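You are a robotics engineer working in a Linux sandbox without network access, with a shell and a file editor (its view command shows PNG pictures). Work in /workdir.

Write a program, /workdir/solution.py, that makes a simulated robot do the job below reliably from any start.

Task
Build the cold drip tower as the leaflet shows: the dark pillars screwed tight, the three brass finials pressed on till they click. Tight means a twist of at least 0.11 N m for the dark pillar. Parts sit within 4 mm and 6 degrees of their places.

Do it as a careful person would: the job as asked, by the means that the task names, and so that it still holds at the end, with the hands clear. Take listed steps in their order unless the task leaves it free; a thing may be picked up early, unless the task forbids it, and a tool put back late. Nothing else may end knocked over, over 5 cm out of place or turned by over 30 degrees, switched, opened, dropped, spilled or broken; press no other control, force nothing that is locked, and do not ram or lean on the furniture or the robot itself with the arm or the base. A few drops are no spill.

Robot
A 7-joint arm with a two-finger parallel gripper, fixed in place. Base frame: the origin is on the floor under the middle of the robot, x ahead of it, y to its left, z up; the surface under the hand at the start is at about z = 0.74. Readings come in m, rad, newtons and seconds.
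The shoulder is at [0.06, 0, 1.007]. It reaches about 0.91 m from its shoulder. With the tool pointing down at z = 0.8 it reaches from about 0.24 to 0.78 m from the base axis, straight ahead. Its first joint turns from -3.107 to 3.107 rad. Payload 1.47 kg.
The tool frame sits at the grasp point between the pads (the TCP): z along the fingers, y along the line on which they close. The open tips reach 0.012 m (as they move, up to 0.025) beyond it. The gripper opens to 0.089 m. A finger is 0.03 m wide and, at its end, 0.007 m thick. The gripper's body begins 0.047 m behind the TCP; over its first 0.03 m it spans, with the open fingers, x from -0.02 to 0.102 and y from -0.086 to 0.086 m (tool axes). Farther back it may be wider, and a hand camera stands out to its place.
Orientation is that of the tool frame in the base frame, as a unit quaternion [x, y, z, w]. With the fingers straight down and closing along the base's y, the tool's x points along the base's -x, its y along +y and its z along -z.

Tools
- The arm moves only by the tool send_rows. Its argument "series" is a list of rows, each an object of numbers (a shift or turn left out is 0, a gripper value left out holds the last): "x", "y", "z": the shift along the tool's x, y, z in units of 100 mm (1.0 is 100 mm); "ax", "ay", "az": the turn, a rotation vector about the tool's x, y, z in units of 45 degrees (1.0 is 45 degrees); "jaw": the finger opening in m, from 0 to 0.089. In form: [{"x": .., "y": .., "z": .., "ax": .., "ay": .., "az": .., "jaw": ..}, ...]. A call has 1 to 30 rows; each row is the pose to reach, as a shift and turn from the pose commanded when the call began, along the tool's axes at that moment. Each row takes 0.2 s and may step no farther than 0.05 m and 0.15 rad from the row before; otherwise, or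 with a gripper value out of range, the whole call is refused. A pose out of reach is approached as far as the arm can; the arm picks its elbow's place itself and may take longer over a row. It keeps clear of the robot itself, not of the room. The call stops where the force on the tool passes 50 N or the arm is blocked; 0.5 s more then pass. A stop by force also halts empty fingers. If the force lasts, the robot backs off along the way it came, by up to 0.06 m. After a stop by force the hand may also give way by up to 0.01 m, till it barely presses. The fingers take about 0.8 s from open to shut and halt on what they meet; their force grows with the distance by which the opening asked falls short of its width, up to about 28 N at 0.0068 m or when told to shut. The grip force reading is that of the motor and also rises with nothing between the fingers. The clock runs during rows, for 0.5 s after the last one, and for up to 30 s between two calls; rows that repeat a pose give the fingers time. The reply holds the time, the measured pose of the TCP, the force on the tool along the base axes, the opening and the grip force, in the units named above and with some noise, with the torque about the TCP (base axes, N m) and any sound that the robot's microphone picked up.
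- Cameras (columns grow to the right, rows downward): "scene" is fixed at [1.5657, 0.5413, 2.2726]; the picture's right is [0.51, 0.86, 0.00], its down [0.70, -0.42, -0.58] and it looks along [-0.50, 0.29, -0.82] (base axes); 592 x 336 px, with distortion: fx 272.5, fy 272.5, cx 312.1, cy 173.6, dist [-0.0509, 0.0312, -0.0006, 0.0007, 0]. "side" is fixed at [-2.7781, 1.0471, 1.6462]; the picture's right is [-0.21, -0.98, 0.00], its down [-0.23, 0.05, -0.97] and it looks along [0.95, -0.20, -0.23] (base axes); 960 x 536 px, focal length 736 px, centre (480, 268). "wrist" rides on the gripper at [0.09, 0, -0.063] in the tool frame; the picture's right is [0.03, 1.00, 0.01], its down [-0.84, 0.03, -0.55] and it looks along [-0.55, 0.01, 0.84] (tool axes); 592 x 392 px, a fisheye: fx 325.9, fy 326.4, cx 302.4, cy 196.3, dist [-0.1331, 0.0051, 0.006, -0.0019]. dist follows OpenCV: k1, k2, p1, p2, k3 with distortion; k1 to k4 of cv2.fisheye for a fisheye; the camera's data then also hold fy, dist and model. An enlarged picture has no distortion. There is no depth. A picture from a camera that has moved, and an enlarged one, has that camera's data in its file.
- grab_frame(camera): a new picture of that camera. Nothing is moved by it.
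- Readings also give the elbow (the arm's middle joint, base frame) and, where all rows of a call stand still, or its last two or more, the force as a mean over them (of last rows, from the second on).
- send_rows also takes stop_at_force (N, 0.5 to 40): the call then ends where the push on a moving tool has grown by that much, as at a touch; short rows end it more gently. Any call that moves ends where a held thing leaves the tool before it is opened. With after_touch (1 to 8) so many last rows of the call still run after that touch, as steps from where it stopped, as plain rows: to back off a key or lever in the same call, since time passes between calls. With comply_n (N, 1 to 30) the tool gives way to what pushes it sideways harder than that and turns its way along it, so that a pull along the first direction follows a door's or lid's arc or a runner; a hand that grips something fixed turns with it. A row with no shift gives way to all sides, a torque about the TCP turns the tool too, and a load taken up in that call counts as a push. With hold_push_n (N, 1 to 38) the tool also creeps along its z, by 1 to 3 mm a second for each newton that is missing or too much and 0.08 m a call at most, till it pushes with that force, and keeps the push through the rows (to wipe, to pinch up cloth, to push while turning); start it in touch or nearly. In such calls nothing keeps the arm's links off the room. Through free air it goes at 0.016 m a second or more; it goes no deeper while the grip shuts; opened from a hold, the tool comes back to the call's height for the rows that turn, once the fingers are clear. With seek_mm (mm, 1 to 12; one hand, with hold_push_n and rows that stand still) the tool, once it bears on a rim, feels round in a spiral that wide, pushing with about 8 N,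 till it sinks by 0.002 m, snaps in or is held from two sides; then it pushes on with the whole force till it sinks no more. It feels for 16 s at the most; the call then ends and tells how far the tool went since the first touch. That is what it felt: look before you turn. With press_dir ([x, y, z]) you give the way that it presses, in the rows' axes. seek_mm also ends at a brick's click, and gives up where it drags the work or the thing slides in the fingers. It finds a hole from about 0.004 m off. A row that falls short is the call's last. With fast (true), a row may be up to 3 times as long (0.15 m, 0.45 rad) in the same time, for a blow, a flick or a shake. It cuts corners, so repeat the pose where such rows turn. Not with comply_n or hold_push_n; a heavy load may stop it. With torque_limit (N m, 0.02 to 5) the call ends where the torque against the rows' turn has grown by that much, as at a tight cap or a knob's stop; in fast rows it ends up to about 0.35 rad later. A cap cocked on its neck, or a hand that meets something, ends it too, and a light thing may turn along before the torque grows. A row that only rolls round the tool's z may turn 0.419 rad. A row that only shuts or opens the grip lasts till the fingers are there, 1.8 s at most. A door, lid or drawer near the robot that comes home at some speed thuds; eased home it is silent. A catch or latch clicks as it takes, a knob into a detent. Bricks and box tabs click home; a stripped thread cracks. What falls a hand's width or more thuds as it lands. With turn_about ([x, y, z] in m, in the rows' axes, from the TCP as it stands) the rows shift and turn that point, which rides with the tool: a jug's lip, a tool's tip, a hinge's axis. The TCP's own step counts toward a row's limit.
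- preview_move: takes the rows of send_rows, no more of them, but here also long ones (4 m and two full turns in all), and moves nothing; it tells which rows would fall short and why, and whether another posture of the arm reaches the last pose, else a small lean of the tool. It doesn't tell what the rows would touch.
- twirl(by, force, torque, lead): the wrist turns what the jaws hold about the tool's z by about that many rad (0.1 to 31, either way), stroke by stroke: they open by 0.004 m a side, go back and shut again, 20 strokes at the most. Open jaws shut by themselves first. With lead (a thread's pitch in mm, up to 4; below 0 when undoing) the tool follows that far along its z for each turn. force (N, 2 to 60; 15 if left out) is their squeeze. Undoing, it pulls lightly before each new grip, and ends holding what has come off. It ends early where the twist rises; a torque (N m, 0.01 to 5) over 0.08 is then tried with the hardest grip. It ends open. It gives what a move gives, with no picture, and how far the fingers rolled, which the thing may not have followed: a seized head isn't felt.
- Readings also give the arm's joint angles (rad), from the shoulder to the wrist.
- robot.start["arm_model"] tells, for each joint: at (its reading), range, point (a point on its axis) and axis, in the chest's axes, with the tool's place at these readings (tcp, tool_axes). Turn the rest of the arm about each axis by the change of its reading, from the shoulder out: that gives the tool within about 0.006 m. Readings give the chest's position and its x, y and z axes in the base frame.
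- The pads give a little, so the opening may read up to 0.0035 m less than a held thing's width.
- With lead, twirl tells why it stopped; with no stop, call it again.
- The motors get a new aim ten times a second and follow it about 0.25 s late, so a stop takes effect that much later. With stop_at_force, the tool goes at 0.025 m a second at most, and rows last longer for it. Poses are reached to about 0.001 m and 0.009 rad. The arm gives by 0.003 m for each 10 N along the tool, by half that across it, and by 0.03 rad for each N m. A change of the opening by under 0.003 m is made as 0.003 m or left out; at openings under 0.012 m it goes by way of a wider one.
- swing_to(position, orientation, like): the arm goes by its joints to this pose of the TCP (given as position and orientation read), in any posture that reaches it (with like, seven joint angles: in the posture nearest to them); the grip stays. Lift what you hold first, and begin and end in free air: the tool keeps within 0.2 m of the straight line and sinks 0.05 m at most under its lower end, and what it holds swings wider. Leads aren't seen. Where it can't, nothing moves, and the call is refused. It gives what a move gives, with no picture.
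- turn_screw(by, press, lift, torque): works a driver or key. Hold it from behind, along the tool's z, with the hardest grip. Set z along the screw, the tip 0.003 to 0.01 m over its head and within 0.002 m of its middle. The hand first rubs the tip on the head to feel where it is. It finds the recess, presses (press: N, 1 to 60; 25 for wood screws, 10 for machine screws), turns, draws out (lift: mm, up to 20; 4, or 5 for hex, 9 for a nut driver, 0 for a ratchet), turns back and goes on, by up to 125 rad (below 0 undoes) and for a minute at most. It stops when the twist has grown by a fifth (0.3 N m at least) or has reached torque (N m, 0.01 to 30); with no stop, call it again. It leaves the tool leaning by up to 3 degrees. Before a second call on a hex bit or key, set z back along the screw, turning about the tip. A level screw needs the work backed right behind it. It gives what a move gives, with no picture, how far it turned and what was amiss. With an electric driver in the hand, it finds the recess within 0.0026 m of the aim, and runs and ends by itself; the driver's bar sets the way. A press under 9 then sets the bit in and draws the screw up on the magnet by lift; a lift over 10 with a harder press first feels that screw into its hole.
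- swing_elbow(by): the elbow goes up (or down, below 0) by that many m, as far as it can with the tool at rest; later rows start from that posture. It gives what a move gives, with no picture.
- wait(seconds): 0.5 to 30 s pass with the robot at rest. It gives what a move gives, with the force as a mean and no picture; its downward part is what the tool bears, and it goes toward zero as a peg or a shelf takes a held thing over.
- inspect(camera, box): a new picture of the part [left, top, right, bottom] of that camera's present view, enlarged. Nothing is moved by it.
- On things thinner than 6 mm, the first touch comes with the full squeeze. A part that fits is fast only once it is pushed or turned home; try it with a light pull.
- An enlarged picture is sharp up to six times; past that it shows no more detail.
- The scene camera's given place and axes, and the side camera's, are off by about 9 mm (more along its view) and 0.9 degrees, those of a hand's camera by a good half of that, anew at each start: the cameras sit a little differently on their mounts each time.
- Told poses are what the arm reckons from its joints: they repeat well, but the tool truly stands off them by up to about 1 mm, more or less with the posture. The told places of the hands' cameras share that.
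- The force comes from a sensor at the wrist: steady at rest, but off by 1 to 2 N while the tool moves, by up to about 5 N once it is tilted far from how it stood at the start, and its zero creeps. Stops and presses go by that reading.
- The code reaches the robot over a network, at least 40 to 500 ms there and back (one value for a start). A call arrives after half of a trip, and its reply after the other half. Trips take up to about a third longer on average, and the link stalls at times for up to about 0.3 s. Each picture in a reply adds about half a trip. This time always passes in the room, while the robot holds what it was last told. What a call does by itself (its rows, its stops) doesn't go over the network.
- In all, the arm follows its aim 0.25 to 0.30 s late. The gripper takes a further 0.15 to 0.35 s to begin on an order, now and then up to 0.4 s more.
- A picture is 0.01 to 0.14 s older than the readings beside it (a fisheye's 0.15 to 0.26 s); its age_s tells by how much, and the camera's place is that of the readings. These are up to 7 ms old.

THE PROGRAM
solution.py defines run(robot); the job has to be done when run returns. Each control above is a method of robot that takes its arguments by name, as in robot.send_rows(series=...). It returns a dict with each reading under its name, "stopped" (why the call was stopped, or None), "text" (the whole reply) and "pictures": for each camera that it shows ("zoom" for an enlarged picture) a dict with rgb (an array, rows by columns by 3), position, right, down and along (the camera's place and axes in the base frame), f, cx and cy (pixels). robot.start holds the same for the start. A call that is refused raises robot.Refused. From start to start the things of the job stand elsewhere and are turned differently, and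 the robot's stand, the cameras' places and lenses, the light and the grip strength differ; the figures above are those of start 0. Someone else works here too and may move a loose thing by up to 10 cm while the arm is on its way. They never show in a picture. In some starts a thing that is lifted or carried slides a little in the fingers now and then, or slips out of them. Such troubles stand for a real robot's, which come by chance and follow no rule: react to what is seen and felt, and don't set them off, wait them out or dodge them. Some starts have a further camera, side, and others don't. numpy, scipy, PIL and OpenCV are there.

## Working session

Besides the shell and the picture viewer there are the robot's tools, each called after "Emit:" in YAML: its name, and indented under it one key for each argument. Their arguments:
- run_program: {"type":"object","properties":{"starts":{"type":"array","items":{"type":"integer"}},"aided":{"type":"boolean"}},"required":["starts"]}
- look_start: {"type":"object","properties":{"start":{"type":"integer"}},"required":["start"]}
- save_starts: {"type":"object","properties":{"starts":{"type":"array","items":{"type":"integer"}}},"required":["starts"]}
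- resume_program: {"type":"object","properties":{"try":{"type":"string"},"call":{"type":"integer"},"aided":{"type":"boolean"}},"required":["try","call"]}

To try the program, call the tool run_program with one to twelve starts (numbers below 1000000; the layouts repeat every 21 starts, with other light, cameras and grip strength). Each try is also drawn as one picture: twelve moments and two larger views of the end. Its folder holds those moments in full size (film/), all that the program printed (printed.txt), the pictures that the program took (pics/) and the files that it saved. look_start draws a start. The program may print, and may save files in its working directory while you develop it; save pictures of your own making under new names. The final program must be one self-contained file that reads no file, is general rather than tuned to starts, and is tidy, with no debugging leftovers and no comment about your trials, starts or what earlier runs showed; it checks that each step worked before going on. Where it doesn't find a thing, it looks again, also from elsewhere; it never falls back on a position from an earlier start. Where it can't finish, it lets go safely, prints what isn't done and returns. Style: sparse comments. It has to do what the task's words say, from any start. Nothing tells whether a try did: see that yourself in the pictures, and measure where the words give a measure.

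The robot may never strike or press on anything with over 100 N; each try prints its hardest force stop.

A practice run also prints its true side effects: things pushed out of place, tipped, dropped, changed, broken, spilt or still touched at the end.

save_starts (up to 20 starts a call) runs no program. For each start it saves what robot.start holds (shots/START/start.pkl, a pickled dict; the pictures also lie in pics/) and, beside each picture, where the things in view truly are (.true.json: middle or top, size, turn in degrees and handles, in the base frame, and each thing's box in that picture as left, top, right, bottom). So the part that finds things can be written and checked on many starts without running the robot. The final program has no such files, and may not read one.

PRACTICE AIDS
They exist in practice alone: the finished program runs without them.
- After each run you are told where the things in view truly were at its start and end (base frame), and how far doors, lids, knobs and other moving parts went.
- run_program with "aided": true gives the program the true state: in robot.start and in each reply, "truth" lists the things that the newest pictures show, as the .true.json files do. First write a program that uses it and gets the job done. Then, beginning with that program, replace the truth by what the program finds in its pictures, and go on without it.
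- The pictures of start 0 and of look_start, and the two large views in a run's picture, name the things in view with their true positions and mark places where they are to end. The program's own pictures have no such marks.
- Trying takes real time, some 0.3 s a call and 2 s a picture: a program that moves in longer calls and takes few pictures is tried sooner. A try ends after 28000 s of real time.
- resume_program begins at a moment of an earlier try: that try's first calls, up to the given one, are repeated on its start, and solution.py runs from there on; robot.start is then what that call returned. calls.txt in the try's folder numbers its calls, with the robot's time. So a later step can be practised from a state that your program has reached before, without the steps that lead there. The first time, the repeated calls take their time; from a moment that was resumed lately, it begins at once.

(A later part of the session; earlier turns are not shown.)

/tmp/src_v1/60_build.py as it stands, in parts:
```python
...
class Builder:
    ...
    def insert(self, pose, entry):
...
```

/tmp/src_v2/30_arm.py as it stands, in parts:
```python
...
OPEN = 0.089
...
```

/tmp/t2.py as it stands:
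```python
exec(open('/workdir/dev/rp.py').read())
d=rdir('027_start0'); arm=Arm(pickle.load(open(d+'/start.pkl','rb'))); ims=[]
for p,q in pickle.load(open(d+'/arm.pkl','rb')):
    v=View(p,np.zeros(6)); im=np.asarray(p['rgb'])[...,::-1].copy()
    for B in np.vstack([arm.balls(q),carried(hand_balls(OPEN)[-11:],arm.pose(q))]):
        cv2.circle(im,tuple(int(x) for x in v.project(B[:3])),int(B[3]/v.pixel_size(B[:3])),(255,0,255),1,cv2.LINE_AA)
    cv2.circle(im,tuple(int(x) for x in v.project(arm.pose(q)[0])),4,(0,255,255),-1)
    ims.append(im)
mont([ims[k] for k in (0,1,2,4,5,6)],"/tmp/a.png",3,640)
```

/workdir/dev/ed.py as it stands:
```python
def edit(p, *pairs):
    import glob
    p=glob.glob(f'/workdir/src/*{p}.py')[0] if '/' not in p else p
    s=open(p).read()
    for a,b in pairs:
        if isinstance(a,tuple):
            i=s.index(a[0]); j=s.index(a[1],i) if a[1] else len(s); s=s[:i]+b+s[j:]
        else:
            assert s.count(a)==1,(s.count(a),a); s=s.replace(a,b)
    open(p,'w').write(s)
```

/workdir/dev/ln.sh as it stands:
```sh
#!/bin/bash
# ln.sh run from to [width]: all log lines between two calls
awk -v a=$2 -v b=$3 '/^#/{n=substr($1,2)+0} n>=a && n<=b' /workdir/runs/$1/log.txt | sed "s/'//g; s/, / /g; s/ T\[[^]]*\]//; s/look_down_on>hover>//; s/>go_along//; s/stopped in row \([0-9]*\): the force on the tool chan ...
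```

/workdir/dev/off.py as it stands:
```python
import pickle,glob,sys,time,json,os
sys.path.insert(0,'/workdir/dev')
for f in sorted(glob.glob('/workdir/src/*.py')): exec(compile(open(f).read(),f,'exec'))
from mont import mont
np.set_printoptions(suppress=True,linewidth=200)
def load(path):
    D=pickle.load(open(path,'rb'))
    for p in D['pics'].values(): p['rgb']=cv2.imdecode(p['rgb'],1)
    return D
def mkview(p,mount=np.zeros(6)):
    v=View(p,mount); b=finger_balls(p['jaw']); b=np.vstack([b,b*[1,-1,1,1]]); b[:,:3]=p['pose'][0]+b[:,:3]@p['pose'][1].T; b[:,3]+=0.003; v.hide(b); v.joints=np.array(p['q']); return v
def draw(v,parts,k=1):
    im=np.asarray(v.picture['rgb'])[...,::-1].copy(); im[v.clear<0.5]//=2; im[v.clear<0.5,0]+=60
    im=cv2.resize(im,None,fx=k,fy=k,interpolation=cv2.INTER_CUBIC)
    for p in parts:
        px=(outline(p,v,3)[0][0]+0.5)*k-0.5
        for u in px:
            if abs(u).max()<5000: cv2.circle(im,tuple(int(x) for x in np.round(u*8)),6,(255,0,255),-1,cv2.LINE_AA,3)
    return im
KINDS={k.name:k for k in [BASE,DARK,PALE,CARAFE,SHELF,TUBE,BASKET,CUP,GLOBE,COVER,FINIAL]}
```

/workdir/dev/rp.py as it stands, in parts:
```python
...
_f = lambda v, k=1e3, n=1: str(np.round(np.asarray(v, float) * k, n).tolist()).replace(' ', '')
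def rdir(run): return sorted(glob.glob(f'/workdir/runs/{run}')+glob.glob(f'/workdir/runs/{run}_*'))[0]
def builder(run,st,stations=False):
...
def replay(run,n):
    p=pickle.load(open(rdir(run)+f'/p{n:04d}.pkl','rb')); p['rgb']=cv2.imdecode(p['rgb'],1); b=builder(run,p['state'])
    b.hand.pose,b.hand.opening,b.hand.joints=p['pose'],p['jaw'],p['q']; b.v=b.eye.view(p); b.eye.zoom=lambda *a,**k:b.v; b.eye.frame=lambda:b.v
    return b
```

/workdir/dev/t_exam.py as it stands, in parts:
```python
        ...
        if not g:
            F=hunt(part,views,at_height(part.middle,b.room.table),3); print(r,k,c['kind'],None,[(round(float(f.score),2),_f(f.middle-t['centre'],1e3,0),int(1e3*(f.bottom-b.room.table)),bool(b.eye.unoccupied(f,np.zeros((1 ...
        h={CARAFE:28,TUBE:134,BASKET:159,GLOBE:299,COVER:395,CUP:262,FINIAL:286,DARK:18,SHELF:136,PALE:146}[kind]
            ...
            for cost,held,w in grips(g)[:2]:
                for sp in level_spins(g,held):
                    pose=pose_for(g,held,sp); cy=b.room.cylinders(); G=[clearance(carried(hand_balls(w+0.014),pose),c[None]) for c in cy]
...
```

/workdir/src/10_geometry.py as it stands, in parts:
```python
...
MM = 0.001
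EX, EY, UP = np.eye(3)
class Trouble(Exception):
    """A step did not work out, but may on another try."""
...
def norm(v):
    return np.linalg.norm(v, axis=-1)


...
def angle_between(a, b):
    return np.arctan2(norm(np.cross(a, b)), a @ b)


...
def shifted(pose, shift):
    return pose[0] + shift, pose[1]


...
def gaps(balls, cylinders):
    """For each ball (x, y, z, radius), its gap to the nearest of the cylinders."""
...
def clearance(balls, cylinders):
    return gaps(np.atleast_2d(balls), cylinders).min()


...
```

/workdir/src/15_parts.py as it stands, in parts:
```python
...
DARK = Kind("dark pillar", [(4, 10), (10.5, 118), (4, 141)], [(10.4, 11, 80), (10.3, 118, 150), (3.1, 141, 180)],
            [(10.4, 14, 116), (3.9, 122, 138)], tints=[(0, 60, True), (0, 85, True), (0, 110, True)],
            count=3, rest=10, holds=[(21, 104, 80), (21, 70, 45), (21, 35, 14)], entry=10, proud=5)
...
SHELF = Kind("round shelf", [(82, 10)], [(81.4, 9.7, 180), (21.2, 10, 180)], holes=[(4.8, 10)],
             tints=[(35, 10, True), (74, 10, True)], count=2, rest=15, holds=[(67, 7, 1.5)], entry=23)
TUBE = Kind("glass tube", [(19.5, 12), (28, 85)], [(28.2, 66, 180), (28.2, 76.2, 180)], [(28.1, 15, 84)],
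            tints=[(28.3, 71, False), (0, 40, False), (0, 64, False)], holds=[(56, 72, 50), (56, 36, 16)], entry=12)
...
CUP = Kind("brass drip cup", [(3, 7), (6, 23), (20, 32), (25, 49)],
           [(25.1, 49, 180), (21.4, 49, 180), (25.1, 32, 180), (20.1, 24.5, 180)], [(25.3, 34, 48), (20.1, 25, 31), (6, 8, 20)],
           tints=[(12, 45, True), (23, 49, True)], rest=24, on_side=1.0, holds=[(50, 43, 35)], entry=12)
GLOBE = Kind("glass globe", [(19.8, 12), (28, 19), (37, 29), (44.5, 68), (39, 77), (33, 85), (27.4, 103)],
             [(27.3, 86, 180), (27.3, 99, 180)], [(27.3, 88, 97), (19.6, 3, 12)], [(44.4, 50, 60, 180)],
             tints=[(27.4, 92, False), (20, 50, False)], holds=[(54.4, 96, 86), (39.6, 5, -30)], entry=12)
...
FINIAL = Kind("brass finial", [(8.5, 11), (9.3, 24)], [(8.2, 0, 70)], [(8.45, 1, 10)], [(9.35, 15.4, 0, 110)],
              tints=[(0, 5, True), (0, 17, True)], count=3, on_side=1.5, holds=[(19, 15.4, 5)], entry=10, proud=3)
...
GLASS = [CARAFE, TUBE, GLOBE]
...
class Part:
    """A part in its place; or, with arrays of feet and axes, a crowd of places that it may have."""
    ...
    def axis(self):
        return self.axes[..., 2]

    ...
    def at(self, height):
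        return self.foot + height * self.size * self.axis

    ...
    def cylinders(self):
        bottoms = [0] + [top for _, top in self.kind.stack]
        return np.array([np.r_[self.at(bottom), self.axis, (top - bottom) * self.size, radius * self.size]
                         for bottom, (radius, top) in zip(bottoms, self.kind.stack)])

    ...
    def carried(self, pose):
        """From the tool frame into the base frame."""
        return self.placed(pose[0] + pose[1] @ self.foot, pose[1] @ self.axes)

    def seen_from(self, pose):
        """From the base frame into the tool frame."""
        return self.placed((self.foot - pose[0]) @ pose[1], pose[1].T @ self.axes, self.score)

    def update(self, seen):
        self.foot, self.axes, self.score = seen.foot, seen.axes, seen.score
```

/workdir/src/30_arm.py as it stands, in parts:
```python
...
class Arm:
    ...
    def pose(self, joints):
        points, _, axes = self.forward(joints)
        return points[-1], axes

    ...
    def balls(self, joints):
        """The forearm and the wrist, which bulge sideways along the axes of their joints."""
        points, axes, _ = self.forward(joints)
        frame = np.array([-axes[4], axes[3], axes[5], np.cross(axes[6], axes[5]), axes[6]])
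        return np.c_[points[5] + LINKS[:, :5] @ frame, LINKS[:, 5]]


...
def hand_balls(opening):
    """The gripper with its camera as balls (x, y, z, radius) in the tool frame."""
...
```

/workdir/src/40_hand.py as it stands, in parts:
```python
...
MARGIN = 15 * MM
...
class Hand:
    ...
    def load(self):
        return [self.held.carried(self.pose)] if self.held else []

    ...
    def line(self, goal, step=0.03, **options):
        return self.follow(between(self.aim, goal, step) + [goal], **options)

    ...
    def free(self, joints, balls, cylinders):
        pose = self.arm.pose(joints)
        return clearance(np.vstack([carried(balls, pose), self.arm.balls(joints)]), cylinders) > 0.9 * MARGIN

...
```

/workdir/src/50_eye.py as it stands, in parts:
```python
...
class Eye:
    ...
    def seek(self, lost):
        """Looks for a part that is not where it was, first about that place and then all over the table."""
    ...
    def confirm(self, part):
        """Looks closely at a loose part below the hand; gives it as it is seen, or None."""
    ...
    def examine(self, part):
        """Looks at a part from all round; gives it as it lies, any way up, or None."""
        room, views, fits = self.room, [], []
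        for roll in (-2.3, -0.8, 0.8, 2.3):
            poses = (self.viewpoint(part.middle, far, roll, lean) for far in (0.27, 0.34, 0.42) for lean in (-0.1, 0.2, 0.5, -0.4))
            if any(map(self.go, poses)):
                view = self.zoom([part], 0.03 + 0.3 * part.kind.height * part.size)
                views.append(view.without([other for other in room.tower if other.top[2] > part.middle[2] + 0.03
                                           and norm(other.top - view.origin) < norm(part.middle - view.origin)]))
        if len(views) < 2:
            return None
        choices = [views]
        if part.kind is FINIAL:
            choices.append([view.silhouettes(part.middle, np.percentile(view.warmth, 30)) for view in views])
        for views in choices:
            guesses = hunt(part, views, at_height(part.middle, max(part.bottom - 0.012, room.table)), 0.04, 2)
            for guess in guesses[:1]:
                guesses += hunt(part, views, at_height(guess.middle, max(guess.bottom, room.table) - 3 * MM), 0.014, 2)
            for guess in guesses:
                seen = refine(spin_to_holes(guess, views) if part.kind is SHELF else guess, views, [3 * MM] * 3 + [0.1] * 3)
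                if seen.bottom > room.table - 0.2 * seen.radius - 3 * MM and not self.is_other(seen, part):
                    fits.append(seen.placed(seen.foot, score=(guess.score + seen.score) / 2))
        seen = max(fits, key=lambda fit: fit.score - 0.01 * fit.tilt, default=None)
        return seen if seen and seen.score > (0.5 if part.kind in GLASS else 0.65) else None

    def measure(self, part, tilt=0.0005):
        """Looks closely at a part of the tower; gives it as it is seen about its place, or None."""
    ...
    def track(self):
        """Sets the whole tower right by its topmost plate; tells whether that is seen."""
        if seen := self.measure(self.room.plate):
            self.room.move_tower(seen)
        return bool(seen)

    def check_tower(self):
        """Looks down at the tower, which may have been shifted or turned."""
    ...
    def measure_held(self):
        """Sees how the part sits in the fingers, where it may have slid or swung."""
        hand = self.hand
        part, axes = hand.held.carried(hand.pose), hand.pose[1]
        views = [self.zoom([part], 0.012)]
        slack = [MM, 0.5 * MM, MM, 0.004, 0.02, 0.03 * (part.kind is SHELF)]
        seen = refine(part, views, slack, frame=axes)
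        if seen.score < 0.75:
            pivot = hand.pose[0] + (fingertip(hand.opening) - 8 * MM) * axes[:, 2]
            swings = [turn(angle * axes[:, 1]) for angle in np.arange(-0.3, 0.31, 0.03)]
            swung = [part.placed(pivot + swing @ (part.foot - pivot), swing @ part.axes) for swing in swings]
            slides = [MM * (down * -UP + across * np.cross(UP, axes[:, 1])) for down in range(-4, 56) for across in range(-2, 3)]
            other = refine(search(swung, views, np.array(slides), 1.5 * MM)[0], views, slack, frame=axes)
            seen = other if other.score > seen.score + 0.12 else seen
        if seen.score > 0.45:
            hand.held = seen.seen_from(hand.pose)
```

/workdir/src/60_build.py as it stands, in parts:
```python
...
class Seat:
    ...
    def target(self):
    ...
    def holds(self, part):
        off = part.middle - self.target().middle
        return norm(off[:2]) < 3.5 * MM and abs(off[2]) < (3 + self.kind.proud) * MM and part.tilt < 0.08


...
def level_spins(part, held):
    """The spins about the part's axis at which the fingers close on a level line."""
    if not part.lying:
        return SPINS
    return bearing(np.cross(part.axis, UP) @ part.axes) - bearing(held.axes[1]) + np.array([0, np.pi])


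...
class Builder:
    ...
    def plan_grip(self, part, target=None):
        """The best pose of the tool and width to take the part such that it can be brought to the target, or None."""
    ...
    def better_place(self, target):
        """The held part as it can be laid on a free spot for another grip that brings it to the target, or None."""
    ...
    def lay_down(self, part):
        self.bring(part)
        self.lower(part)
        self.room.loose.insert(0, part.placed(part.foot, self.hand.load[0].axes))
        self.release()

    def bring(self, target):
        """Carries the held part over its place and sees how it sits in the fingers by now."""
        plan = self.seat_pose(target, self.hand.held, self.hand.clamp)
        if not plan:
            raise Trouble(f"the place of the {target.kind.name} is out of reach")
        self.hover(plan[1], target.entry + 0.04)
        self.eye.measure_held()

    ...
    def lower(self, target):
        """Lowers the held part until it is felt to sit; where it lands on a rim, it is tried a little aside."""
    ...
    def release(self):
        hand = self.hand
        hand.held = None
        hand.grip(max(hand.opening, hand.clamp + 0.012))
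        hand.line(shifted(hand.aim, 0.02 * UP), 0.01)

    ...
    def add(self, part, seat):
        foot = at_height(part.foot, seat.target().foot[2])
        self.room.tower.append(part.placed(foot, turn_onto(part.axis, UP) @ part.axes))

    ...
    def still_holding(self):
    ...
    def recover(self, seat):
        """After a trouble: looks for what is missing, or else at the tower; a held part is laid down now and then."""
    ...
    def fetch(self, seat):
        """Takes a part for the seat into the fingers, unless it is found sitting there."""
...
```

```bash
cd /workdir && dev/ln.sh 026_start4 410 420 200;  dev/ln.sh 026_start4 464 480 200; dev/ln.sh 026_start18 566 578 200; python3 /tmp/t2.py
```

```text
#410 979s put>bring>hover>travel 17  p[423.0,-96.7,831.7] F[-0.1,0.3,-0.3] w19.5 q[0.1,-0.1,-0.3,2.6,-0.0,0.7,2.1] 
#411 986s put>bring>hover>travel 30  p[525.6,-75.4,1154.7] F[0.6,-0.5,-0.8] w19.5 q[0.7,-0.8,-0.9,2.4,0.5,0.4,0.1] 
#412 991s put>bring>hover>travel 20  p[436.5,-296.9,1106.4] F[0.6,-0.6,-0.5] w19.5 q[0.6,-0.8,-1.1,2.8,0.1,-0.8,-0.8] 
  held 413 finial 1.0 foot moved [0.4,-0.2,-0.8] turned [0.0,-0.013,-0.0]
  measure 414 shelf True 0.91 [506.5,-262.4,1023.4] moved [0.3,-0.2,0.0] axis [-0.0,-0.0] spin 96.4
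#415 994s put>lower>settle 9 {5} p[436.7,-296.1,1069.6] F[0.7,-0.7,-0.3] w19.5 q[0.7,-0.9,-1.4,2.9,0.0,-1.0,-0.8] 
#416 996s put>lower>feel 12 {4} p[436.7,-296.5,1059.1] F[0.7,-0.9,0.6] w19.5 q[0.8,-0.9,-1.4,2.9,-0.0,-1.0,-0.8] touch9
  lowered 416 True [-0.0,-0.4,3.8] F [0.7,-0.9,0.6]
#417 997s secure>release>grip 2  p[436.7,-296.4,1059.1] F[0.7,-0.7,0.1] w31.7 q[0.8,-0.9,-1.4,2.9,-0.0,-1.0,-0.8] 
#418 999s secure>release 4  p[436.6,-296.4,1078.6] F[0.7,-0.6,-0.2] w31.7 q[0.7,-0.8,-1.3,2.8,0.0,-0.9,-0.8] 
  TROUBLE 418 there is no clear way for the hand
#419 1000s recover>release>grip 2  p[436.6,-296.4,1078.5] F[0.6,-0.7,-0.2] w31.7 q[0.7,-0.8,-1.3,2.8,0.0,-0.9,-0.8] 
#420 1001s recover>release 4  p[436.9,-296.6,1098.8] F[0.6,-0.6,-0.3] w31.7 q[0.6,-0.8,-1.2,2.8,0.1,-0.9,-0.8] 
#464 1084s secure>press>hover>travel>swing swing_to  p[573.0,-277.3,1139.3] F[0.6,-0.4,0.0] w0.0 q[-0.0,0.5,0.0,1.5,-1.4,1.9,2.0] 
#465 1086s secure>press>hover>travel 1  p[572.7,-277.3,1099.4] F[0.6,-0.4,0.0] w0.0 q[-0.0,0.5,-0.0,1.5,-1.4,1.8,2.1] 
#466 1088s secure>press>grip 2  p[572.9,-277.4,1098.7] F[0.6,-0.3,-0.1] w0.0 q[-0.0,0.5,-0.0,1.5,-1.4,1.8,2.1] 
#467 1090s secure>press>settle 5 {5} p[572.8,-277.4,1081.9] F[0.6,0.0,0.2] w0.0 q[-0.0,0.6,-0.0,1.5,-1.4,1.8,2.1] 
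#468 1091s secure>press>settle 2  p[573.3,-278.6,1082.0] F[0.5,-0.2,0.2] w0.0 q[-0.0,0.6,-0.0,1.5,-1.4,1.8,2.1] 
#469 1092s secure>press>settle 2  p[573.6,-277.6,1081.8] F[0.5,-0.3,0.3] w0.0 q[-0.0,0.6,-0.0,1.5,-1.4,1.8,2.1] 
#470 1093s secure>press>settle 2  p[572.6,-277.4,1081.8] F[0.7,-0.2,0.1] w0.0 q[-0.0,0.6,-0.0,1.5,-1.4,1.8,2.1] 
#471 1095s secure>press>feel 8 {4} p[572.4,-277.8,1076.3] F[0.7,-0.1,1.2] w0.0 q[-0.0,0.6,-0.0,1.5,-1.4,1.8,2.1] touch6
#472 1096s secure>press 6 {hold_push_n: 12} p[572.2,-278.2,1075.8] F[0.9,0.1,10.0] w0.0 q[-0.0,0.6,-0.0,1.5,-1.4,1.8,2.1] 
#473 1098s secure>press 6 {hold_push_n: 20} p[572.0,-278.7,1075.5] F[0.8,0.6,18.5] w0.0 q[-0.0,0.6,-0.0,1.5,-1.4,1.8,2.1] 
#474 1100s secure>press 6 {hold_push_n: 28} p[572.2,-278.8,1074.5] F[0.9,1.0,26.1] w0.0 q[-0.0,0.6,-0.0,1.5,-1.4,1.8,2.2] heard: snap
  send_rows 474 28 [0.9,1.0,28.1] heard: snap
#475 1102s secure>press 7  p[573.6,-278.9,1097.0] F[0.5,-0.1,-0.3] w0.0 q[-0.0,0.6,-0.0,1.5,-1.4,1.8,2.1] 
STEP 15 brass drip cup after call 475 cpu 99
#476 1104s fetch>locate>travel 2  p[573.5,-278.8,1156.9] F[0.7,-0.2,-0.1] w0.0 q[-0.0,0.5,-0.0,1.4,-1.4,1.8,2.0] 
#477 1106s fetch>locate>travel>grip 2  p[573.4,-278.8,1157.2] F[0.7,-0.2,-0.2] w88.8 q[-0.0,0.5,-0.0,1.4,-1.4,1.8,2.0] 
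#478 1108s fetch>locate>travel>swing swing_to  p[514.0,-460.8,1021.3] F[11.3,-3.8,15.7] w88.8 q[-0.5,0.7,0.0,0.9,-0.7,1.6,0.9] heard: pop
  swing_to 478  [11.3,-3.8,15.7] heard: pop
#479 1111s fetch>locate>travel>swing swing_to  p[440.5,-650.5,1002.1] F[0.1,0.1,0.2] w88.8 q[-1.0,0.9,0.0,0.7,-0.0,1.3,0.0] heard: pop thud
  swing_to 479  [0.1,0.1,0.2] heard: pop thud
#480 1113s fetch>locate>travel 3  p[439.5,-651.8,883.0] F[-0.1,0.0,-0.1] w88.8 q[-1.0,0.9,-0.0,1.0,0.0,0.9,0.0] 
  confirm 481 cup (0.97 [441.6,-656.5,786.6] moved [-0.3,-0.4,0.0] axis [-0.0,-0.0,1.0])
  grasp 481 cup lean 0.30 pitch 0.30 w 52
#568 1310s put>lower>settle 9 {5} p[555.8,-198.9,1038.0] F[-1.1,2.0,-1.4] w17.7 q[1.2,0.8,-1.4,2.1,-0.9,0.9,2.1] 
#569 1313s put>lower>feel 11 {4} p[556.0,-199.1,1027.8] F[-1.3,2.2,0.5] w17.7 q[1.2,0.9,-1.4,2.1,-0.9,0.9,2.1] touch8
  lowered 569 True [0.2,-0.7,2.4] F [-1.3,2.2,0.5]
#570 1314s secure>release>grip 2  p[555.9,-199.0,1027.5] F[-1.2,2.0,-0.6] w29.6 q[1.2,0.9,-1.4,2.1,-0.9,0.9,2.1] 
#571 1316s secure>release 4  p[555.7,-198.7,1047.0] F[-1.1,2.0,-1.0] w29.6 q[1.3,0.8,-1.5,2.1,-0.9,0.9,2.0] 
#572 1317s secure>press>hover>travel 3  p[555.4,-198.7,1137.6] F[-1.5,2.0,-1.0] w29.6 q[1.4,0.7,-1.6,2.0,-0.9,1.0,1.9] 
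#573 1319s secure>press>hover>travel>grip 2  p[555.5,-198.6,1137.6] F[-1.1,2.1,-1.1] w0.0 q[1.4,0.7,-1.6,2.0,-0.9,1.0,1.9] 
#574 1320s secure>press>hover>travel>swing swing_to  p[552.6,-233.6,1041.6] F[-2.2,3.9,4.1] w0.0 q[0.9,0.5,-1.0,2.0,-1.1,1.3,1.9] heard: pop pop snap stops so far: 1 the hardest at 68 N stopped: the f
  swing_to 574  [-2.2,3.9,4.1] heard: pop pop snap stops so far: 1 the hardest at 68 N stopped: the force on the tool passed its limit at 68 N (the 
  TROUBLE 574 the hand was held up: the force on the tool passed its limit at 68 N (the readings are from after the stop); the commanded pose is now the measured one
#575 1323s recover>release>grip 2  p[553.3,-232.6,1041.3] F[-1.2,2.2,-0.4] w29.9 q[0.9,0.5,-1.0,2.0,-1.1,1.3,1.9] heard: snap stops so far: 1 the hardest at 68 N
  send_rows 575  [-1.3,2.0,-0.6] heard: snap stops so far: 1 the hardest at 68 N
#576 1324s recover>release 4  p[552.5,-233.1,1060.0] F[-1.3,2.0,-0.8] w29.9 q[0.9,0.4,-1.0,2.0,-1.2,1.3,1.9] stops so far: 1 the hardest at 68 N
#577 1325s recover>check_tower>go>travel 3  p[551.8,-232.3,1149.8] F[-1.2,2.0,-0.7] w29.9 q[1.0,0.3,-1.1,1.9,-1.2,1.4,1.8] stops so far: 1 the hardest at 68 N
#578 1327s recover>check_tower>go>travel>grip 2  p[551.9,-232.1,1150.0] F[-1.2,2.0,-0.8] w88.7 q[1.0,0.3,-1.1,1.9,-1.2,1.4,1.8] stops so far: 1 the hardest at 68 N
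```

View /tmp/a.png

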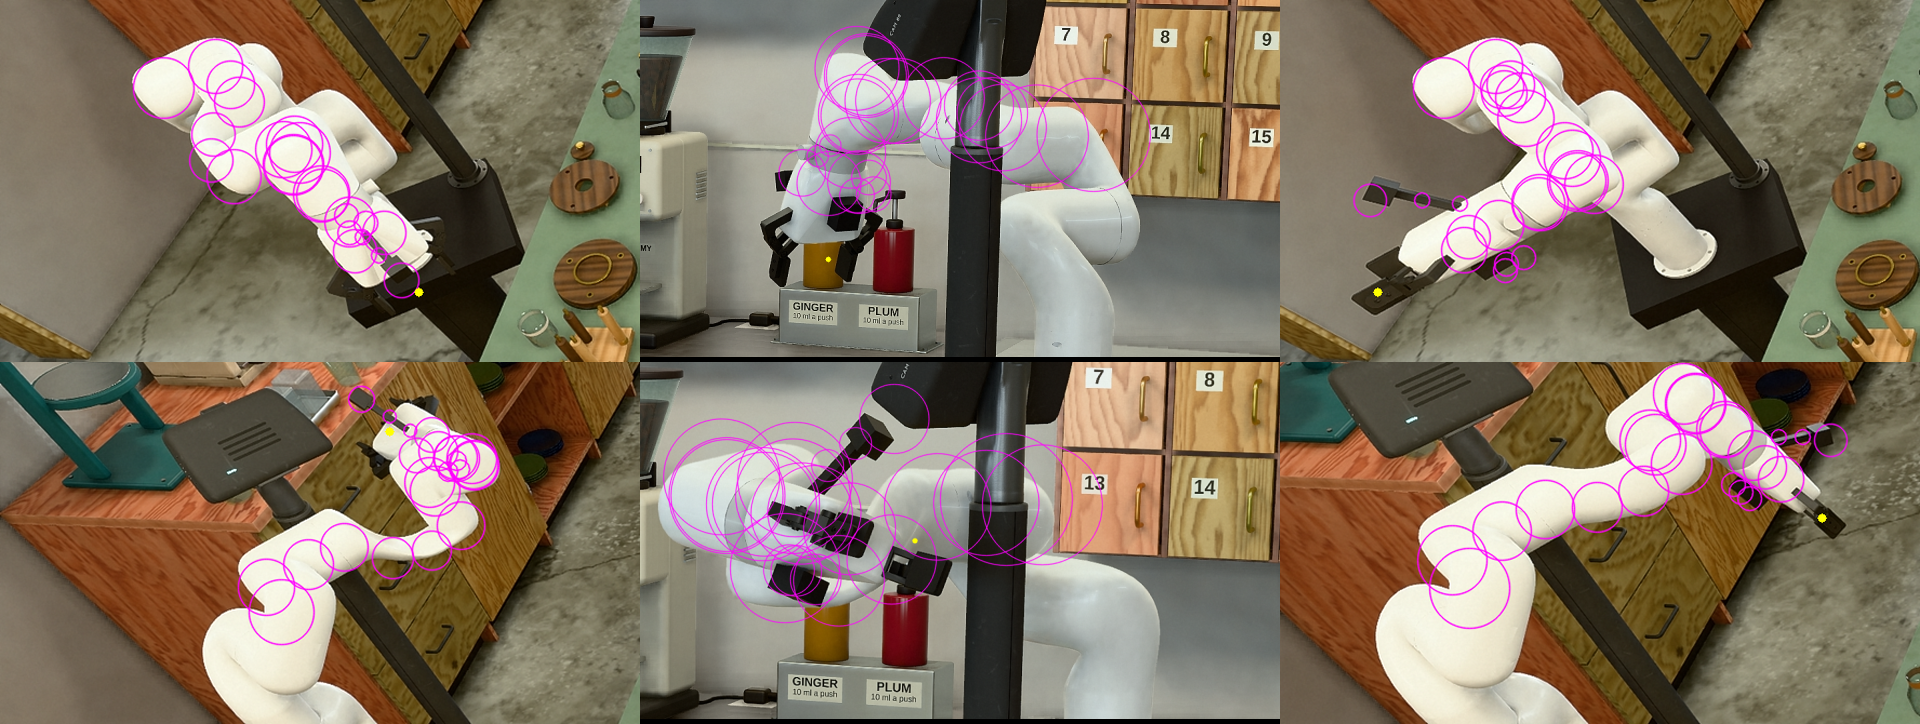

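```bash
cd /workdir && sed -n 476,480p runs/026_start4/calls.txt | cut -c1-400; sed -n 572,575p runs/026_start18/calls.txt | cut -c1-400; cat > /tmp/t3.py <<'E'
exec(open('/workdir/dev/rp.py').read())
for run,st,qs,w in (('026_start4',15,[[0,0.5,0,1.4,-1.4,1.8,2.0],[-0.5,0.7,0.0,0.9,-0.7,1.6,0.9],[-1.0,0.9,0.0,0.7,-0.0,1.3,0.0]],OPEN),('026_start18',15,[[1.4,0.7,-1.6,2.0,-0.9,1.0,1.9],[0.9,0.5,-1.0,2.0,-1.1,1.3,1.9]],0)):
    b=builder(run,st); arm=b.hand.arm; cy=b.room.cylinders(); qs=np.array(qs,float)
    print([ _f(p.top) for p in b.room.tower if p.kind is FINIAL])
    for a,c in zip(qs,qs[1:]):
        for q in np.linspace(a,c,7):
            P=arm.pose(q); g=gaps(carried(hand_balls(w),P),cy); h=gaps(arm.balls(q),cy)
            print(run,_f(P[0],1e3,0),int(g.min()*1e3),_f(hand_balls(w)[g.argmin()],1e3,0),int(h.min()*1e3),h.argmin())
E
python3 /tmp/t3.py
```

```text
476 1104.5 s send_rows
477 1106.5 s send_rows
478 1108.4 s swing_to
479 1111.3 s swing_to
480 1113.3 s send_rows
572 1317.2 s send_rows
573 1318.8 s send_rows
574 1320.4 s swing_to
575 1322.6 s send_rows
['[498.0,-194.2,1058.7]', '[451.1,-303.7,1058.7]', '[568.9,-289.1,1058.7]']
026_start4 [599.0,-254.0,1154.0] 83 [-12.0,48.0,8.0,4.0] 160 11
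026_start4 [588.0,-291.0,1135.0] 66 [-12.0,48.0,8.0,4.0] 141 11
026_start4 [577.0,-325.0,1118.0] 62 [-12.0,48.0,0.0,4.0] 129 11
026_start4 [567.0,-357.0,1102.0] 53 [-50.0,-12.0,-112.0,22.0] 122 11
026_start4 [558.0,-387.0,1089.0] 40 [-50.0,-12.0,-112.0,22.0] 110 11
026_start4 [550.0,-417.0,1079.0] 43 [-50.0,-12.0,-112.0,22.0] 111 11
026_start4 [542.0,-446.0,1072.0] 61 [-50.0,-12.0,-112.0,22.0] 123 11
026_start4 [542.0,-446.0,1072.0] 61 [-50.0,-12.0,-112.0,22.0] 123 11
026_start4 [532.0,-473.0,1050.0] 74 [-50.0,-12.0,-112.0,22.0] 128 11
026_start4 [522.0,-501.0,1031.0] 82 [-50.0,-12.0,-112.0,22.0] 142 8
026_start4 [510.0,-529.0,1016.0] 100 [-50.0,-12.0,-112.0,22.0] 147 8
026_start4 [496.0,-559.0,1005.0] 128 [-50.0,-12.0,-112.0,22.0] 152 4
026_start4 [479.0,-590.0,998.0] 162 [-50.0,-12.0,-112.0,22.0] 162 4
026_start4 [460.0,-622.0,994.0] 167 [-12.0,48.0,8.0,4.0] 178 4
['[472.0,-153.5,1024.5]', '[458.9,-257.8,1024.5]', '[556.2,-217.2,1024.5]']
026_start18 [567.0,-172.0,1135.0] 94 [-12.0,4.0,20.0,4.0] 174 11
026_start18 [563.0,-185.0,1108.0] 65 [-12.0,4.0,20.0,4.0] 148 11
026_start18 [557.0,-196.0,1085.0] 41 [-12.0,-4.0,20.0,4.0] 126 11
026_start18 [551.0,-206.0,1064.0] 21 [-12.0,-4.0,20.0,4.0] 107 11
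026_start18 [545.0,-213.0,1047.0] 5 [-12.0,-4.0,12.0,4.0] 93 11
026_start18 [540.0,-219.0,1034.0] -3 [-9.0,-8.0,-9.0,8.0] 82 11
026_start18 [535.0,-223.0,1025.0] -6 [0.0,-14.0,-23.0,15.0] 73 11
```

```bash
cd /workdir && cat > /tmp/e.py <<'E'
import sys; sys.path.insert(0,'/workdir/dev')
from ed import edit
edit('hand',('''    def free(self, joints, balls, cylinders):
        pose = self.arm.pose(joints)
        return clearance(np.vstack([carried(balls, pose), self.arm.balls(joints)]), cylinders) > 0.9 * MARGIN
''','''    def free(self, postures, balls, cylinders):
        """Whether a motion through these postures is clear, the more so where it is fast."""
        return all(clearance(np.vstack([carried(balls, self.arm.pose(joints)), self.arm.balls(joints)]), cylinders)
                   > 0.9 * MARGIN + 5 * MM * min(k, len(postures) - 1 - k, 5) for k, joints in enumerate(postures))
'''),("self.free(joints, balls, cylinders)]","self.free([joints], balls, cylinders)]"),
("not all(self.free(joints, balls, cylinders) for joints in swing)","not self.free(swing, balls, cylinders)"),
("""        if self.held:
            legs""","""        if self.held and angle_between(self.aim[1][:, 2], goal[1][:, 2]) < 0.7:
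            legs"""))
edit('build',('''            hand.line(shifted(start, 0.01 * UP), 8 * MM)
            self.eye.measure_held()
''','''            self.eye.measure_held()
            if touched and abs(hand.load[0].foot[2] - target.foot[2]) < seated:
                return
            hand.line(shifted(start, 0.01 * UP), 8 * MM)
'''),(('        self.bring(seat.target())\n        if seat.kind','        self.add(hand.load'),'''        if not seat.holds(hand.load[0]):
            self.bring(seat.target())
            if seat.kind is not SHELF and not eye.track() and not self.failed:
                raise Trouble("the tower is not where it was")
            if support.kind in (TUBE, GLOBE) and (seen := eye.measure(support)) and norm(seen.foot - support.foot) < 3 * MM:
                support.update(seen)
        hand.sounds, self.rolled = "", 0.0
        if not seat.holds(hand.load[0]):
            self.lower(seat.target())
'''),(('    def recover(','    def fetch('),'''    def recover(self, seat):
        """After a trouble: looks at the tower and for what is missing; a held part is laid down now and then."""
        if self.still_holding():
            self.eye.measure_held()
            if seat.holds(self.hand.load[0]):
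                return
            if len(self.failed) % 3 == 0:
                self.lay_down(self.better_place(seat.target()) or self.origin)
        else:
            self.release()
        self.eye.check_tower()
        if self.missing:
            self.eye.seek(self.missing)
            self.missing = None

'''),("if seat.holds(part) and part.kind is not DARK:","if seat.holds(part):"))
E
python3 /tmp/e.py; cat runs/02[0156]*/log.txt | awk '$1=="held"{print $3,$4}' | sort | awk '{a[$1]=a[$1]" "$2} END{for(k in a)print k,a[k]}'; sed -i "s/F=hunt(part,views,at_height(part.middle,b.room.table),3)/F=hunt(part,views,at_height(part.middle,b.room.table),0.04,3)/" dev/t_exam.py; time python3 dev/t_exam.py 023_start15 024_start2 024_start9 024_start30 2>&1 | cut -c1-170
```

```text
finial  0.92 0.94 0.95 0.96 0.97 0.99 0.99 1.0 1.0 1.0 1.0 1.0 1.0 1.0 1.0 1.0 1.0
shelf  0.72 0.8 0.88 0.89 0.92 0.92 0.94 0.94 0.94 0.94 0.94 0.95 0.96
basket  0.79 0.82 0.85 0.87 0.9 0.9 0.94
dark  0.58 0.6 0.63 0.66 0.68 0.69 0.71 0.76 0.77 0.8 0.8 0.81 0.81 0.82 0.82 0.84 0.84 0.86 0.86 0.86 0.86 0.87 0.9 0.9 0.92 0.93 0.94 0.94 0.95 0.95 0.95 0.95 0.95 0.95 0.95 0.96 0.96 0.96 0.96 0.96 0.96 0.97 0.97 0.97 0.97 0.97 0.98 0.98 0.98 0.98 0.98 0.98 0.99 0.99
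tube  0.87 0.91 0.93 0.93 0.95 0.95 0.95
globe  0.91 0.94 0.96
cup  0.53 0.53 0.53 0.54 0.55 0.58 0.61 0.63 0.63 0.64 0.65 0.65 0.66 0.68 0.68 0.7 0.7 0.77 0.93 0.97 0.97 0.98 0.98 0.98 0.98 0.98 0.99 0.99 0.99 0.99 0.99 1.0 1.0 1.0 1.0
pale  0.77 0.81 0.84 0.86 0.87 0.87 0.87 0.89 0.9 0.9 0.91 0.91 0.91 0.91 0.91 0.91 0.91 0.91 0.92 0.92 0.92 0.92 0.92 0.93 0.93 0.93 0.94 0.94 0.94 0.95 0.98 1.0
cover  0.84 0.85 0.88 0.89 0.91 0.92 0.92 0.93 0.94 0.95 0.95 0.95 0.96 0.96 0.96 0.96 0.96 0.96 0.96 0.96 0.97 0.97 0.97 0.97 0.97 0.97 0.98 0.98 0.99 0.99 0.99 1.0 1.0
carafe  0.9 0.91 0.93 0.93 0.93 0.96 0.97
023_start15 0 globe cover 0.88 err [0.0,0.0,-0.0] tilt 1 0 5s 0.0s direct lean 0.03 pitch -0.00 w 21 foot [0.0,0.0,42.0]
023_start15 1 brass drip cup 0.86 err [1.0,-0.0,-1.0] tilt 0 0 6s 0.1s direct lean 0.01 pitch 0.00 w 54 foot [0.0,0.0,60.0]
023_start15 2 dark pillar 0.87 err [-0.0,0.0,-1.0] tilt 0 0 5s 0.0s direct lean 0.00 pitch -0.00 w 23 foot [-0.0,-0.0,123.0]
023_start15 3 round shelf 0.94 err [-0.0,0.0,-1.0] tilt 17 18 3s 0.0s direct lean 0.31 pitch -0.00 w 72 foot [0.0,-52.0,19.0]
023_start15 5 pale pillar 0.81 err [0.0,1.0,-2.0] tilt 0 0 5s 0.0s direct lean 0.00 pitch 0.00 w 23 foot [-0.0,0.0,136.0]
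023_start15 6 dark pillar 0.91 err [0.0,0.0,-1.0] tilt 76 77 5s 0.4s direct lean 0.00 pitch 1.34 w 23 foot [-73.0,0.0,28.0]
023_start15 7 round shelf 0.93 err [0.0,1.0,-1.0] tilt 24 25 3s 0.0s direct lean 0.43 pitch 0.00 w 72 foot [-0.0,52.0,19.0]
023_start15 8 pale pillar 0.79 err [1.0,0.0,-0.0] tilt 90 90 6s 0.1s direct lean 0.15 pitch 1.44 w 23 foot [-124.0,-0.0,34.0]
023_start15 9 dark pillar 0.9 err [1.0,0.0,1.0] tilt 90 90 5s 0.1s 
    45/51 -10.3 [177.0,11.0] roll 1.2 reach 0.48 bottom 1.7
    45/51 -25.2 [177.0,11.0] roll 1.2 reach 0.48 bottom 1.7
024_start2 0 glass tube 0.79 err [0.0,-0.0,1.0] tilt 78 79 5s 0.0s direct lean 0.00 pitch 1.38 w 57 foot [-72.0,0.0,22.0]
024_start2 1 coffee basket 0.83 err [-0.0,-2.0,0.0] tilt 84 86 5s 0.0s direct lean 0.00 pitch 1.47 w 57 foot [-78.0,0.0,14.0]
024_start2 2 glass globe 0.61 err [1.0,-0.0,1.0] tilt 89 90 5s 0.0s direct lean 0.00 pitch 1.57 w 56 foot [-103.0,0.0,8.0]
024_start2 3 globe cover 0.92 err [0.0,0.0,1.0] tilt 0 0 5s 0.0s direct lean 0.01 pitch 0.00 w 20 foot [0.0,0.0,42.0]
024_start2 4 brass drip cup None [(0.23, '[-34.0,2.0,-16.0]', -11, True), (0.2, '[-18.0,-32.0,29.0]', 30, True), (0.18, '[-22.0,4.0,30.0]', 30, True)]
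024_start2 5 brass finial None [(0.16, '[-50.0,-6.0,43.0]', 39, True), (0.07, '[-35.0,-19.0,44.0]', 44, True), (0.04, '[-33.0,-21.0,23.0]', 18, True)]
024_start2 6 dark pillar None [(0.36, '[-13.0,-37.0,-63.0]', 6, True), (0.31, '[14.0,23.0,-63.0]', 6, True), (0.3, '[-11.0,-44.0,-63.0]', 3, True)]
024_start2 7 round shelf None [(0.2, '[21.0,30.0,52.0]', 33, True), (0.16, '[20.0,-7.0,53.0]', 29, True)]
024_start2 8 pale pillar None [(0.36, '[-23.0,-46.0,-6.0]', 14, False), (0.34, '[39.0,-29.0,-77.0]', 7, True), (0.27, '[24.0,-24.0,-76.0]', 8, True)]
024_start2 9 dark pillar None [(0.71, '[14.0,-60.0,-12.0]', -2, False), (0.36, '[-24.0,14.0,-65.0]', 5, True), (0.33, '[-19.0,-9.0,-62.0]', 8, True)]
024_start2 10 round shelf 0.92 err [10.0,7.0,2.0] tilt 7 7 3s 0.0s direct lean 0.12 pitch -0.00 w 68 foot [-0.0,49.0,21.0]
024_start2 11 pale pillar None [(0.6, '[42.0,-41.0,-22.0]', 0, False), (0.25, '[53.0,1.0,-37.0]', 32, True), (0.22, '[48.0,15.0,-72.0]', 12, True)]
024_start2 12 dark pillar None [(0.35, '[-12.0,-42.0,-68.0]', -4, True), (0.33, '[-16.0,-25.0,-68.0]', -4, True), (0.26, '[40.0,-43.0,15.0]', 40, True)]
024_start9 0 glass carafe 0.75 err [-1.0,-1.0,2.0] tilt 82 82 5s 0.2s direct lean 0.00 pitch 1.44 w 41 foot [-85.0,-0.0,20.0]
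024_start9 1 glass tube 0.8 err [-1.0,-0.0,2.0] tilt 89 90 5s 0.1s direct lean 0.00 pitch 1.57 w 52 foot [-67.0,-0.0,8.0]
024_start9 2 coffee basket 0.82 err [-1.0,0.0,1.0] tilt 85 86 5s 0.1s direct lean 0.00 pitch -1.49 w 52 foot [72.0,-0.0,13.0]
024_start9 3 glass globe 0.66 err [-1.0,-1.0,1.0] tilt 95 96 5s 0.1s 
    41/41 -16.7 [56.0,26.0] roll -2.1 reach 0.47 bottom -4.8
    41/41 -15.5 [56.0,26.0] roll -2.1 reach 0.47 bottom -4.8
024_start9 4 globe cover 0.79 err [-2.0,-0.0,1.0] tilt 50 50 5s 0.1s direct lean 0.00 pitch 0.88 w 18 foot [-24.0,-0.0,37.0]
024_start9 6 brass finial 0.94 err [-1.0,-1.0,2.0] tilt 86 86 9s 0.0s 
    45/44 -7.4 [9.0,76.0] roll -2.8 reach 0.33 bottom -1.5
    39/44 -6.5 [79.0,33.0] roll -2.8 reach 0.33 bottom -1.5
024_start9 7 dark pillar 0.9 err [-2.0,1.0,2.0] tilt 90 90 5s 0.1s 
    41/45 -30.5 [56.0,26.0] roll -1.8 reach 0.54 bottom -1.6
    41/45 -28.9 [56.0,26.0] roll -1.8 reach 0.54 bottom -1.6
024_start9 8 round shelf 0.93 err [-2.0,-1.0,1.0] tilt 12 12 3s 0.4s 
    43/46 -20.8 [54.0,27.0] roll -1.8 reach 0.45 bottom 10.2
    43/46 -19.9 [54.0,27.0] roll -1.6 reach 0.45 bottom 10.2
    43/46 -18.3 [54.0,27.0] roll -1.4 reach 0.45 bottom 10.2
    43/46 -16.4 [54.0,27.0] roll -1.2 reach 0.46 bottom 10.2
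    43/46 -14.3 [54.0,27.0] roll -1.0 reach 0.46 bottom 10.2
    43/46 -12.1 [54.0,27.0] roll -0.8 reach 0.46 bottom 10.2
    43/46 -12.3 [54.0,27.0] roll -0.7 reach 0.47 bottom 10.2
    43/46 -12.3 [54.0,27.0] roll -0.5 reach 0.48 bottom 10.2
    43/46 -12.2 [54.0,27.0] roll -0.3 reach 0.48 bottom 10.2
    43/46 -13.8 [54.0,27.0] roll -0.1 reach 0.49 bottom 10.2
    43/46 -15.9 [54.0,27.0] roll 0.1 reach 0.50 bottom 10.2
    43/46 -17.9 [54.0,27.0] roll 0.2 reach 0.51 bottom 10.2
    43/46 -19.5 [54.0,27.0] roll 0.4 reach 0.51 bottom 10.2
    43/46 -20.7 [54.0,27.0] roll 0.6 reach 0.52 bottom 10.2
    43/46 -20.7 [54.0,27.0] roll 0.7 reach 0.53 bottom 10.2
    43/46 -20.8 [54.0,27.0] roll 0.9 reach 0.53 bottom 10.2
    43/46 -19.7 [54.0,27.0] roll 1.1 reach 0.54 bottom 10.2
    43/46 -18.0 [54.0,27.0] roll 1.2 reach 0.54 bottom 10.2
    43/46 -16.1 [54.0,27.0] roll 1.4 reach 0.54 bottom 10.2
    43/46 -14.0 [54.0,27.0] roll 1.5 reach 0.54 bottom 10.2
    43/46 -11.8 [54.0,27.0] roll 1.7 reach 0.54 bottom 10.2
    43/46 -9.7 [54.0,27.0] roll 1.9 reach 0.54 bottom 10.2
    43/46 -7.7 [54.0,27.0] roll 2.0 reach 0.54 bottom 10.2
    43/46 -7.1 [54.0,27.0] roll 2.2 reach 0.53 bottom 10.2
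    43/46 -5.7 [54.0,27.0] roll 2.4 reach 0.53 bottom 10.2
    43/46 -5.7 [54.0,27.0] roll 2.5 reach 0.52 bottom 10.2
    43/46 -7.1 [54.0,27.0] roll 2.7 reach 0.52 bottom 10.2
    43/46 -7.2 [54.0,27.0] roll 2.9 reach 0.51 bottom 10.2
    43/46 -9.2 [54.0,27.0] roll 3.0 reach 0.50 bottom 10.2
    43/46 -11.3 [54.0,27.0] roll -3.1 reach 0.49 bottom 10.2
    43/46 -13.5 [54.0,27.0] roll -2.9 reach 0.49 bottom 10.2
    43/46 -15.6 [54.0,27.0] roll -2.7 reach 0.48 bottom 10.2
    43/46 -17.6 [54.0,27.0] roll -2.5 reach 0.47 bottom 10.2
    43/46 -19.3 [54.0,27.0] roll -2.4 reach 0.47 bottom 10.2
    43/46 -20.6 [54.0,27.0] roll -2.2 reach 0.46 bottom 10.2
    43/46 -20.7 [54.0,27.0] roll -2.0 reach 0.46 bottom 10.2
    43/46 -16.1 [54.0,27.0] roll -1.8 reach 0.54 bottom 10.2
    43/46 -14.0 [54.0,27.0] roll -1.6 reach 0.54 bottom 10.2
    43/46 -11.8 [54.0,27.0] roll -1.4 reach 0.54 bottom 10.2
    43/46 -9.7 [54.0,27.0] roll -1.3 reach 0.54 bottom 10.2
    43/46 -7.7 [54.0,27.0] roll -1.1 reach 0.54 bottom 10.2
    43/46 -7.1 [54.0,27.0] roll -1.0 reach 0.53 bottom 10.2
    43/46 -5.7 [54.0,27.0] roll -0.8 reach 0.53 bottom 10.2
    43/46 -5.7 [54.0,27.0] roll -0.6 reach 0.52 bottom 10.2
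    43/46 -7.1 [54.0,27.0] roll -0.5 reach 0.52 bottom 10.2
    43/46 -7.2 [54.0,27.0] roll -0.3 reach 0.51 bottom 10.2
    43/46 -9.2 [54.0,27.0] roll -0.1 reach 0.50 bottom 10.2
    43/46 -11.3 [54.0,27.0] roll 0.1 reach 0.49 bottom 10.2
    43/46 -13.5 [54.0,27.0] roll 0.2 reach 0.49 bottom 10.2
    43/46 -15.6 [54.0,27.0] roll 0.4 reach 0.48 bottom 10.2
    43/46 -17.6 [54.0,27.0] roll 0.6 reach 0.47 bottom 10.2
    43/46 -19.3 [54.0,27.0] roll 0.8 reach 0.47 bottom 10.2
    43/46 -20.6 [54.0,27.0] roll 1.0 reach 0.46 bottom 10.2
    43/46 -20.7 [54.0,27.0] roll 1.2 reach 0.46 bottom 10.2
    43/46 -20.8 [54.0,27.0] roll 1.3 reach 0.45 bottom 10.2
    43/46 -19.9 [54.0,27.0] roll 1.5 reach 0.45 bottom 10.2
    43/46 -18.3 [54.0,27.0] roll 1.7 reach 0.45 bottom 10.2
    43/46 -16.4 [54.0,27.0] roll 1.9 reach 0.46 bottom 10.2
    43/46 -14.3 [54.0,27.0] roll 2.1 reach 0.46 bottom 10.2
    43/46 -12.1 [54.0,27.0] roll 2.3 reach 0.46 bottom 10.2
    43/46 -12.3 [54.0,27.0] roll 2.5 reach 0.47 bottom 10.2
    43/46 -12.3 [54.0,27.0] roll 2.7 reach 0.48 bottom 10.2
    43/46 -12.2 [54.0,27.0] roll 2.8 reach 0.48 bottom 10.2
    43/46 -13.8 [54.0,27.0] roll 3.0 reach 0.49 bottom 10.2
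    43/46 -15.9 [54.0,27.0] roll -3.1 reach 0.50 bottom 10.2
    43/46 -17.9 [54.0,27.0] roll -2.9 reach 0.51 bottom 10.2
    43/46 -19.5 [54.0,27.0] roll -2.7 reach 0.51 bottom 10.2
    43/46 -20.7 [54.0,27.0] roll -2.6 reach 0.52 bottom 10.2
    43/46 -20.7 [54.0,27.0] roll -2.4 reach 0.53 bottom 10.2
    43/46 -20.8 [54.0,27.0] roll -2.2 reach 0.53 bottom 10.2
    43/46 -19.7 [54.0,27.0] roll -2.1 reach 0.54 bottom 10.2
    43/46 -18.0 [54.0,27.0] roll -1.9 reach 0.54 bottom 10.2
024_start9 9 round shelf 0.9 err [-1.0,-1.0,1.0] tilt 9 9 4s 0.0s direct lean 0.17 pitch -0.00 w 62 foot [-0.0,45.0,22.0]
024_start30 0 glass carafe 0.66 err [-1.0,-1.0,-0.0] tilt 105 105 6s 0.3s direct lean 0.15 pitch 1.69 w 42 foot [-83.0,-0.0,1.0]
024_start30 1 coffee basket 0.82 err [-1.0,-0.0,-2.0] tilt 87 86 5s 0.1s 
    55/34 -20.8 [101.0,10.0] roll -1.0 reach 0.59 bottom -2.4
    55/34 -20.6 [101.0,10.0] roll -1.0 reach 0.59 bottom -2.4
024_start30 2 glass globe 0.7 err [-0.0,1.0,-1.0] tilt 56 57 5s 0.2s direct lean 0.00 pitch 0.99 w 51 foot [-87.0,-0.0,59.0]
024_start30 3 globe cover 0.95 err [-1.0,-1.0,-2.0] tilt 1 0 4s 0.0s direct lean 0.03 pitch 0.00 w 18 foot [-0.0,0.0,40.0]
024_start30 4 brass finial 0.97 err [-0.0,-1.0,-2.0] tilt 85 86 8s 0.0s 
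    38/37 -5.5 [9.0,76.0] roll -2.8 reach 0.33 bottom -0.7
    38/37 -5.0 [9.0,76.0] roll -2.8 reach 0.33 bottom -0.7
024_start30 5 round shelf 0.94 err [-1.0,1.0,-2.0] tilt 0 0 3s 0.1s direct lean 0.01 pitch 0.00 w 62 foot [0.0,45.0,22.0]
024_start30 6 pale pillar 0.86 err [-1.0,-0.0,-1.0] tilt 90 90 5s 0.1s direct lean 0.00 pitch 1.58 w 20 foot [-108.0,-0.0,16.0]
real	3m45.795s
user	3m41.836s
sys	0m4.044s
```

```bash
cd /workdir && cat > /tmp/e.py <<'E'
import sys; sys.path.insert(0,'/workdir/dev')
from ed import edit
edit('eye',("seen = other if other.score > seen.score + 0.12 else seen","seen = other if other.score > max(seen.score + 0.12, 0.62) else seen"),
("seen.score > (0.5 if part.kind in GLASS else 0.65)","seen.score > (0.5 if part.kind in GLASS else 0.78 if part.kind is FINIAL else 0.65)"))
edit('/workdir/dev/t_exam.py',("for sp in level_spins(g,held):","for sp in level_spins(g,held)[:2]:"))
E
python3 /tmp/e.py; cat > /tmp/t4.py <<'E'
exec(open('/workdir/dev/rp.py').read())
B=[replay('026_start15',n) for n in (483,485,487,489)]; q=[b.v for b in B]; b=B[0]
b.eye.go=lambda p:bool(q); b.eye.zoom=lambda *a:q.pop()
g=b.eye.examine(Part(CUP,b.room.tower[0].size,np.array([0.48,-0.31,0.746]))); print(g.score,g.middle,np.degrees(g.tilt),g.bottom-b.room.table)
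t=Part(CUP,g.size,b.room.tower[0].at(262)); p=b.plan_grip(g,t); H=g.seen_from(p[0]); print(angle_between(p[0][1][:,2],-UP),np.arctan2(H.axis[0],-H.axis[2]),H.foot)
for r,ns in (('026_start4',range(480,500)),('026_start18',range(595,625))):
  for n in ns:
    f=glob.glob(rdir(r)+f'/v{n:04d}_*cup*')
    if not f: continue
    b=replay(r,n)
    if 'see' in f[0]: p=[p for p in b.room.loose if p.kind is CUP][0]; s=b.eye.confirm(p); print(f,s.score,_f(s.foot-p.foot))
    if 'held' in f[0]: h=b.hand.held; b.eye.measure_held(); print(f,b.hand.held.score,_f(b.hand.held.foot-h.foot))
    if 'tower' in f[0]: p=b.room.tower[-1]; s=b.eye.measure(p); print(f,s and (s.score,_f(s.foot-p.foot)))
E
python3 /tmp/t4.py
```

```text
0.7792856581833172 [ 0.4908513  -0.31499821  0.76119521] 55.61130592626701 -0.0035278357193061494
2.5684890160934643e-16 0.9706003897471938 [-0.05059922  0.          0.03710163]
['/workdir/runs/026_start4/v0481_see_cup.jpg'] 0.9282539119810949 [-0.3,-0.4,-0.0]
['/workdir/runs/026_start4/v0490_held_cup.jpg'] 0.9282990211116119 [-0.1,-0.3,0.1]
['/workdir/runs/026_start4/v0493_held_cup.jpg'] 0.9342306349569496 [-0.5,0.2,0.2]
['/workdir/runs/026_start4/v0498_held_cup.jpg'] 0.9333970542014055 [-0.9,0.1,0.5]
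['/workdir/runs/026_start18/v0598_see_cup.jpg'] 0.7384778107686618 [-1.1,0.4,-0.0]
['/workdir/runs/026_start18/v0607_held_cup.jpg'] 0.960906548037815 [-0.4,-0.2,0.6]
['/workdir/runs/026_start18/v0618_tower_cup.jpg'] (np.float64(0.8905198997081527), '[0.2,0.2,0.0]')
```

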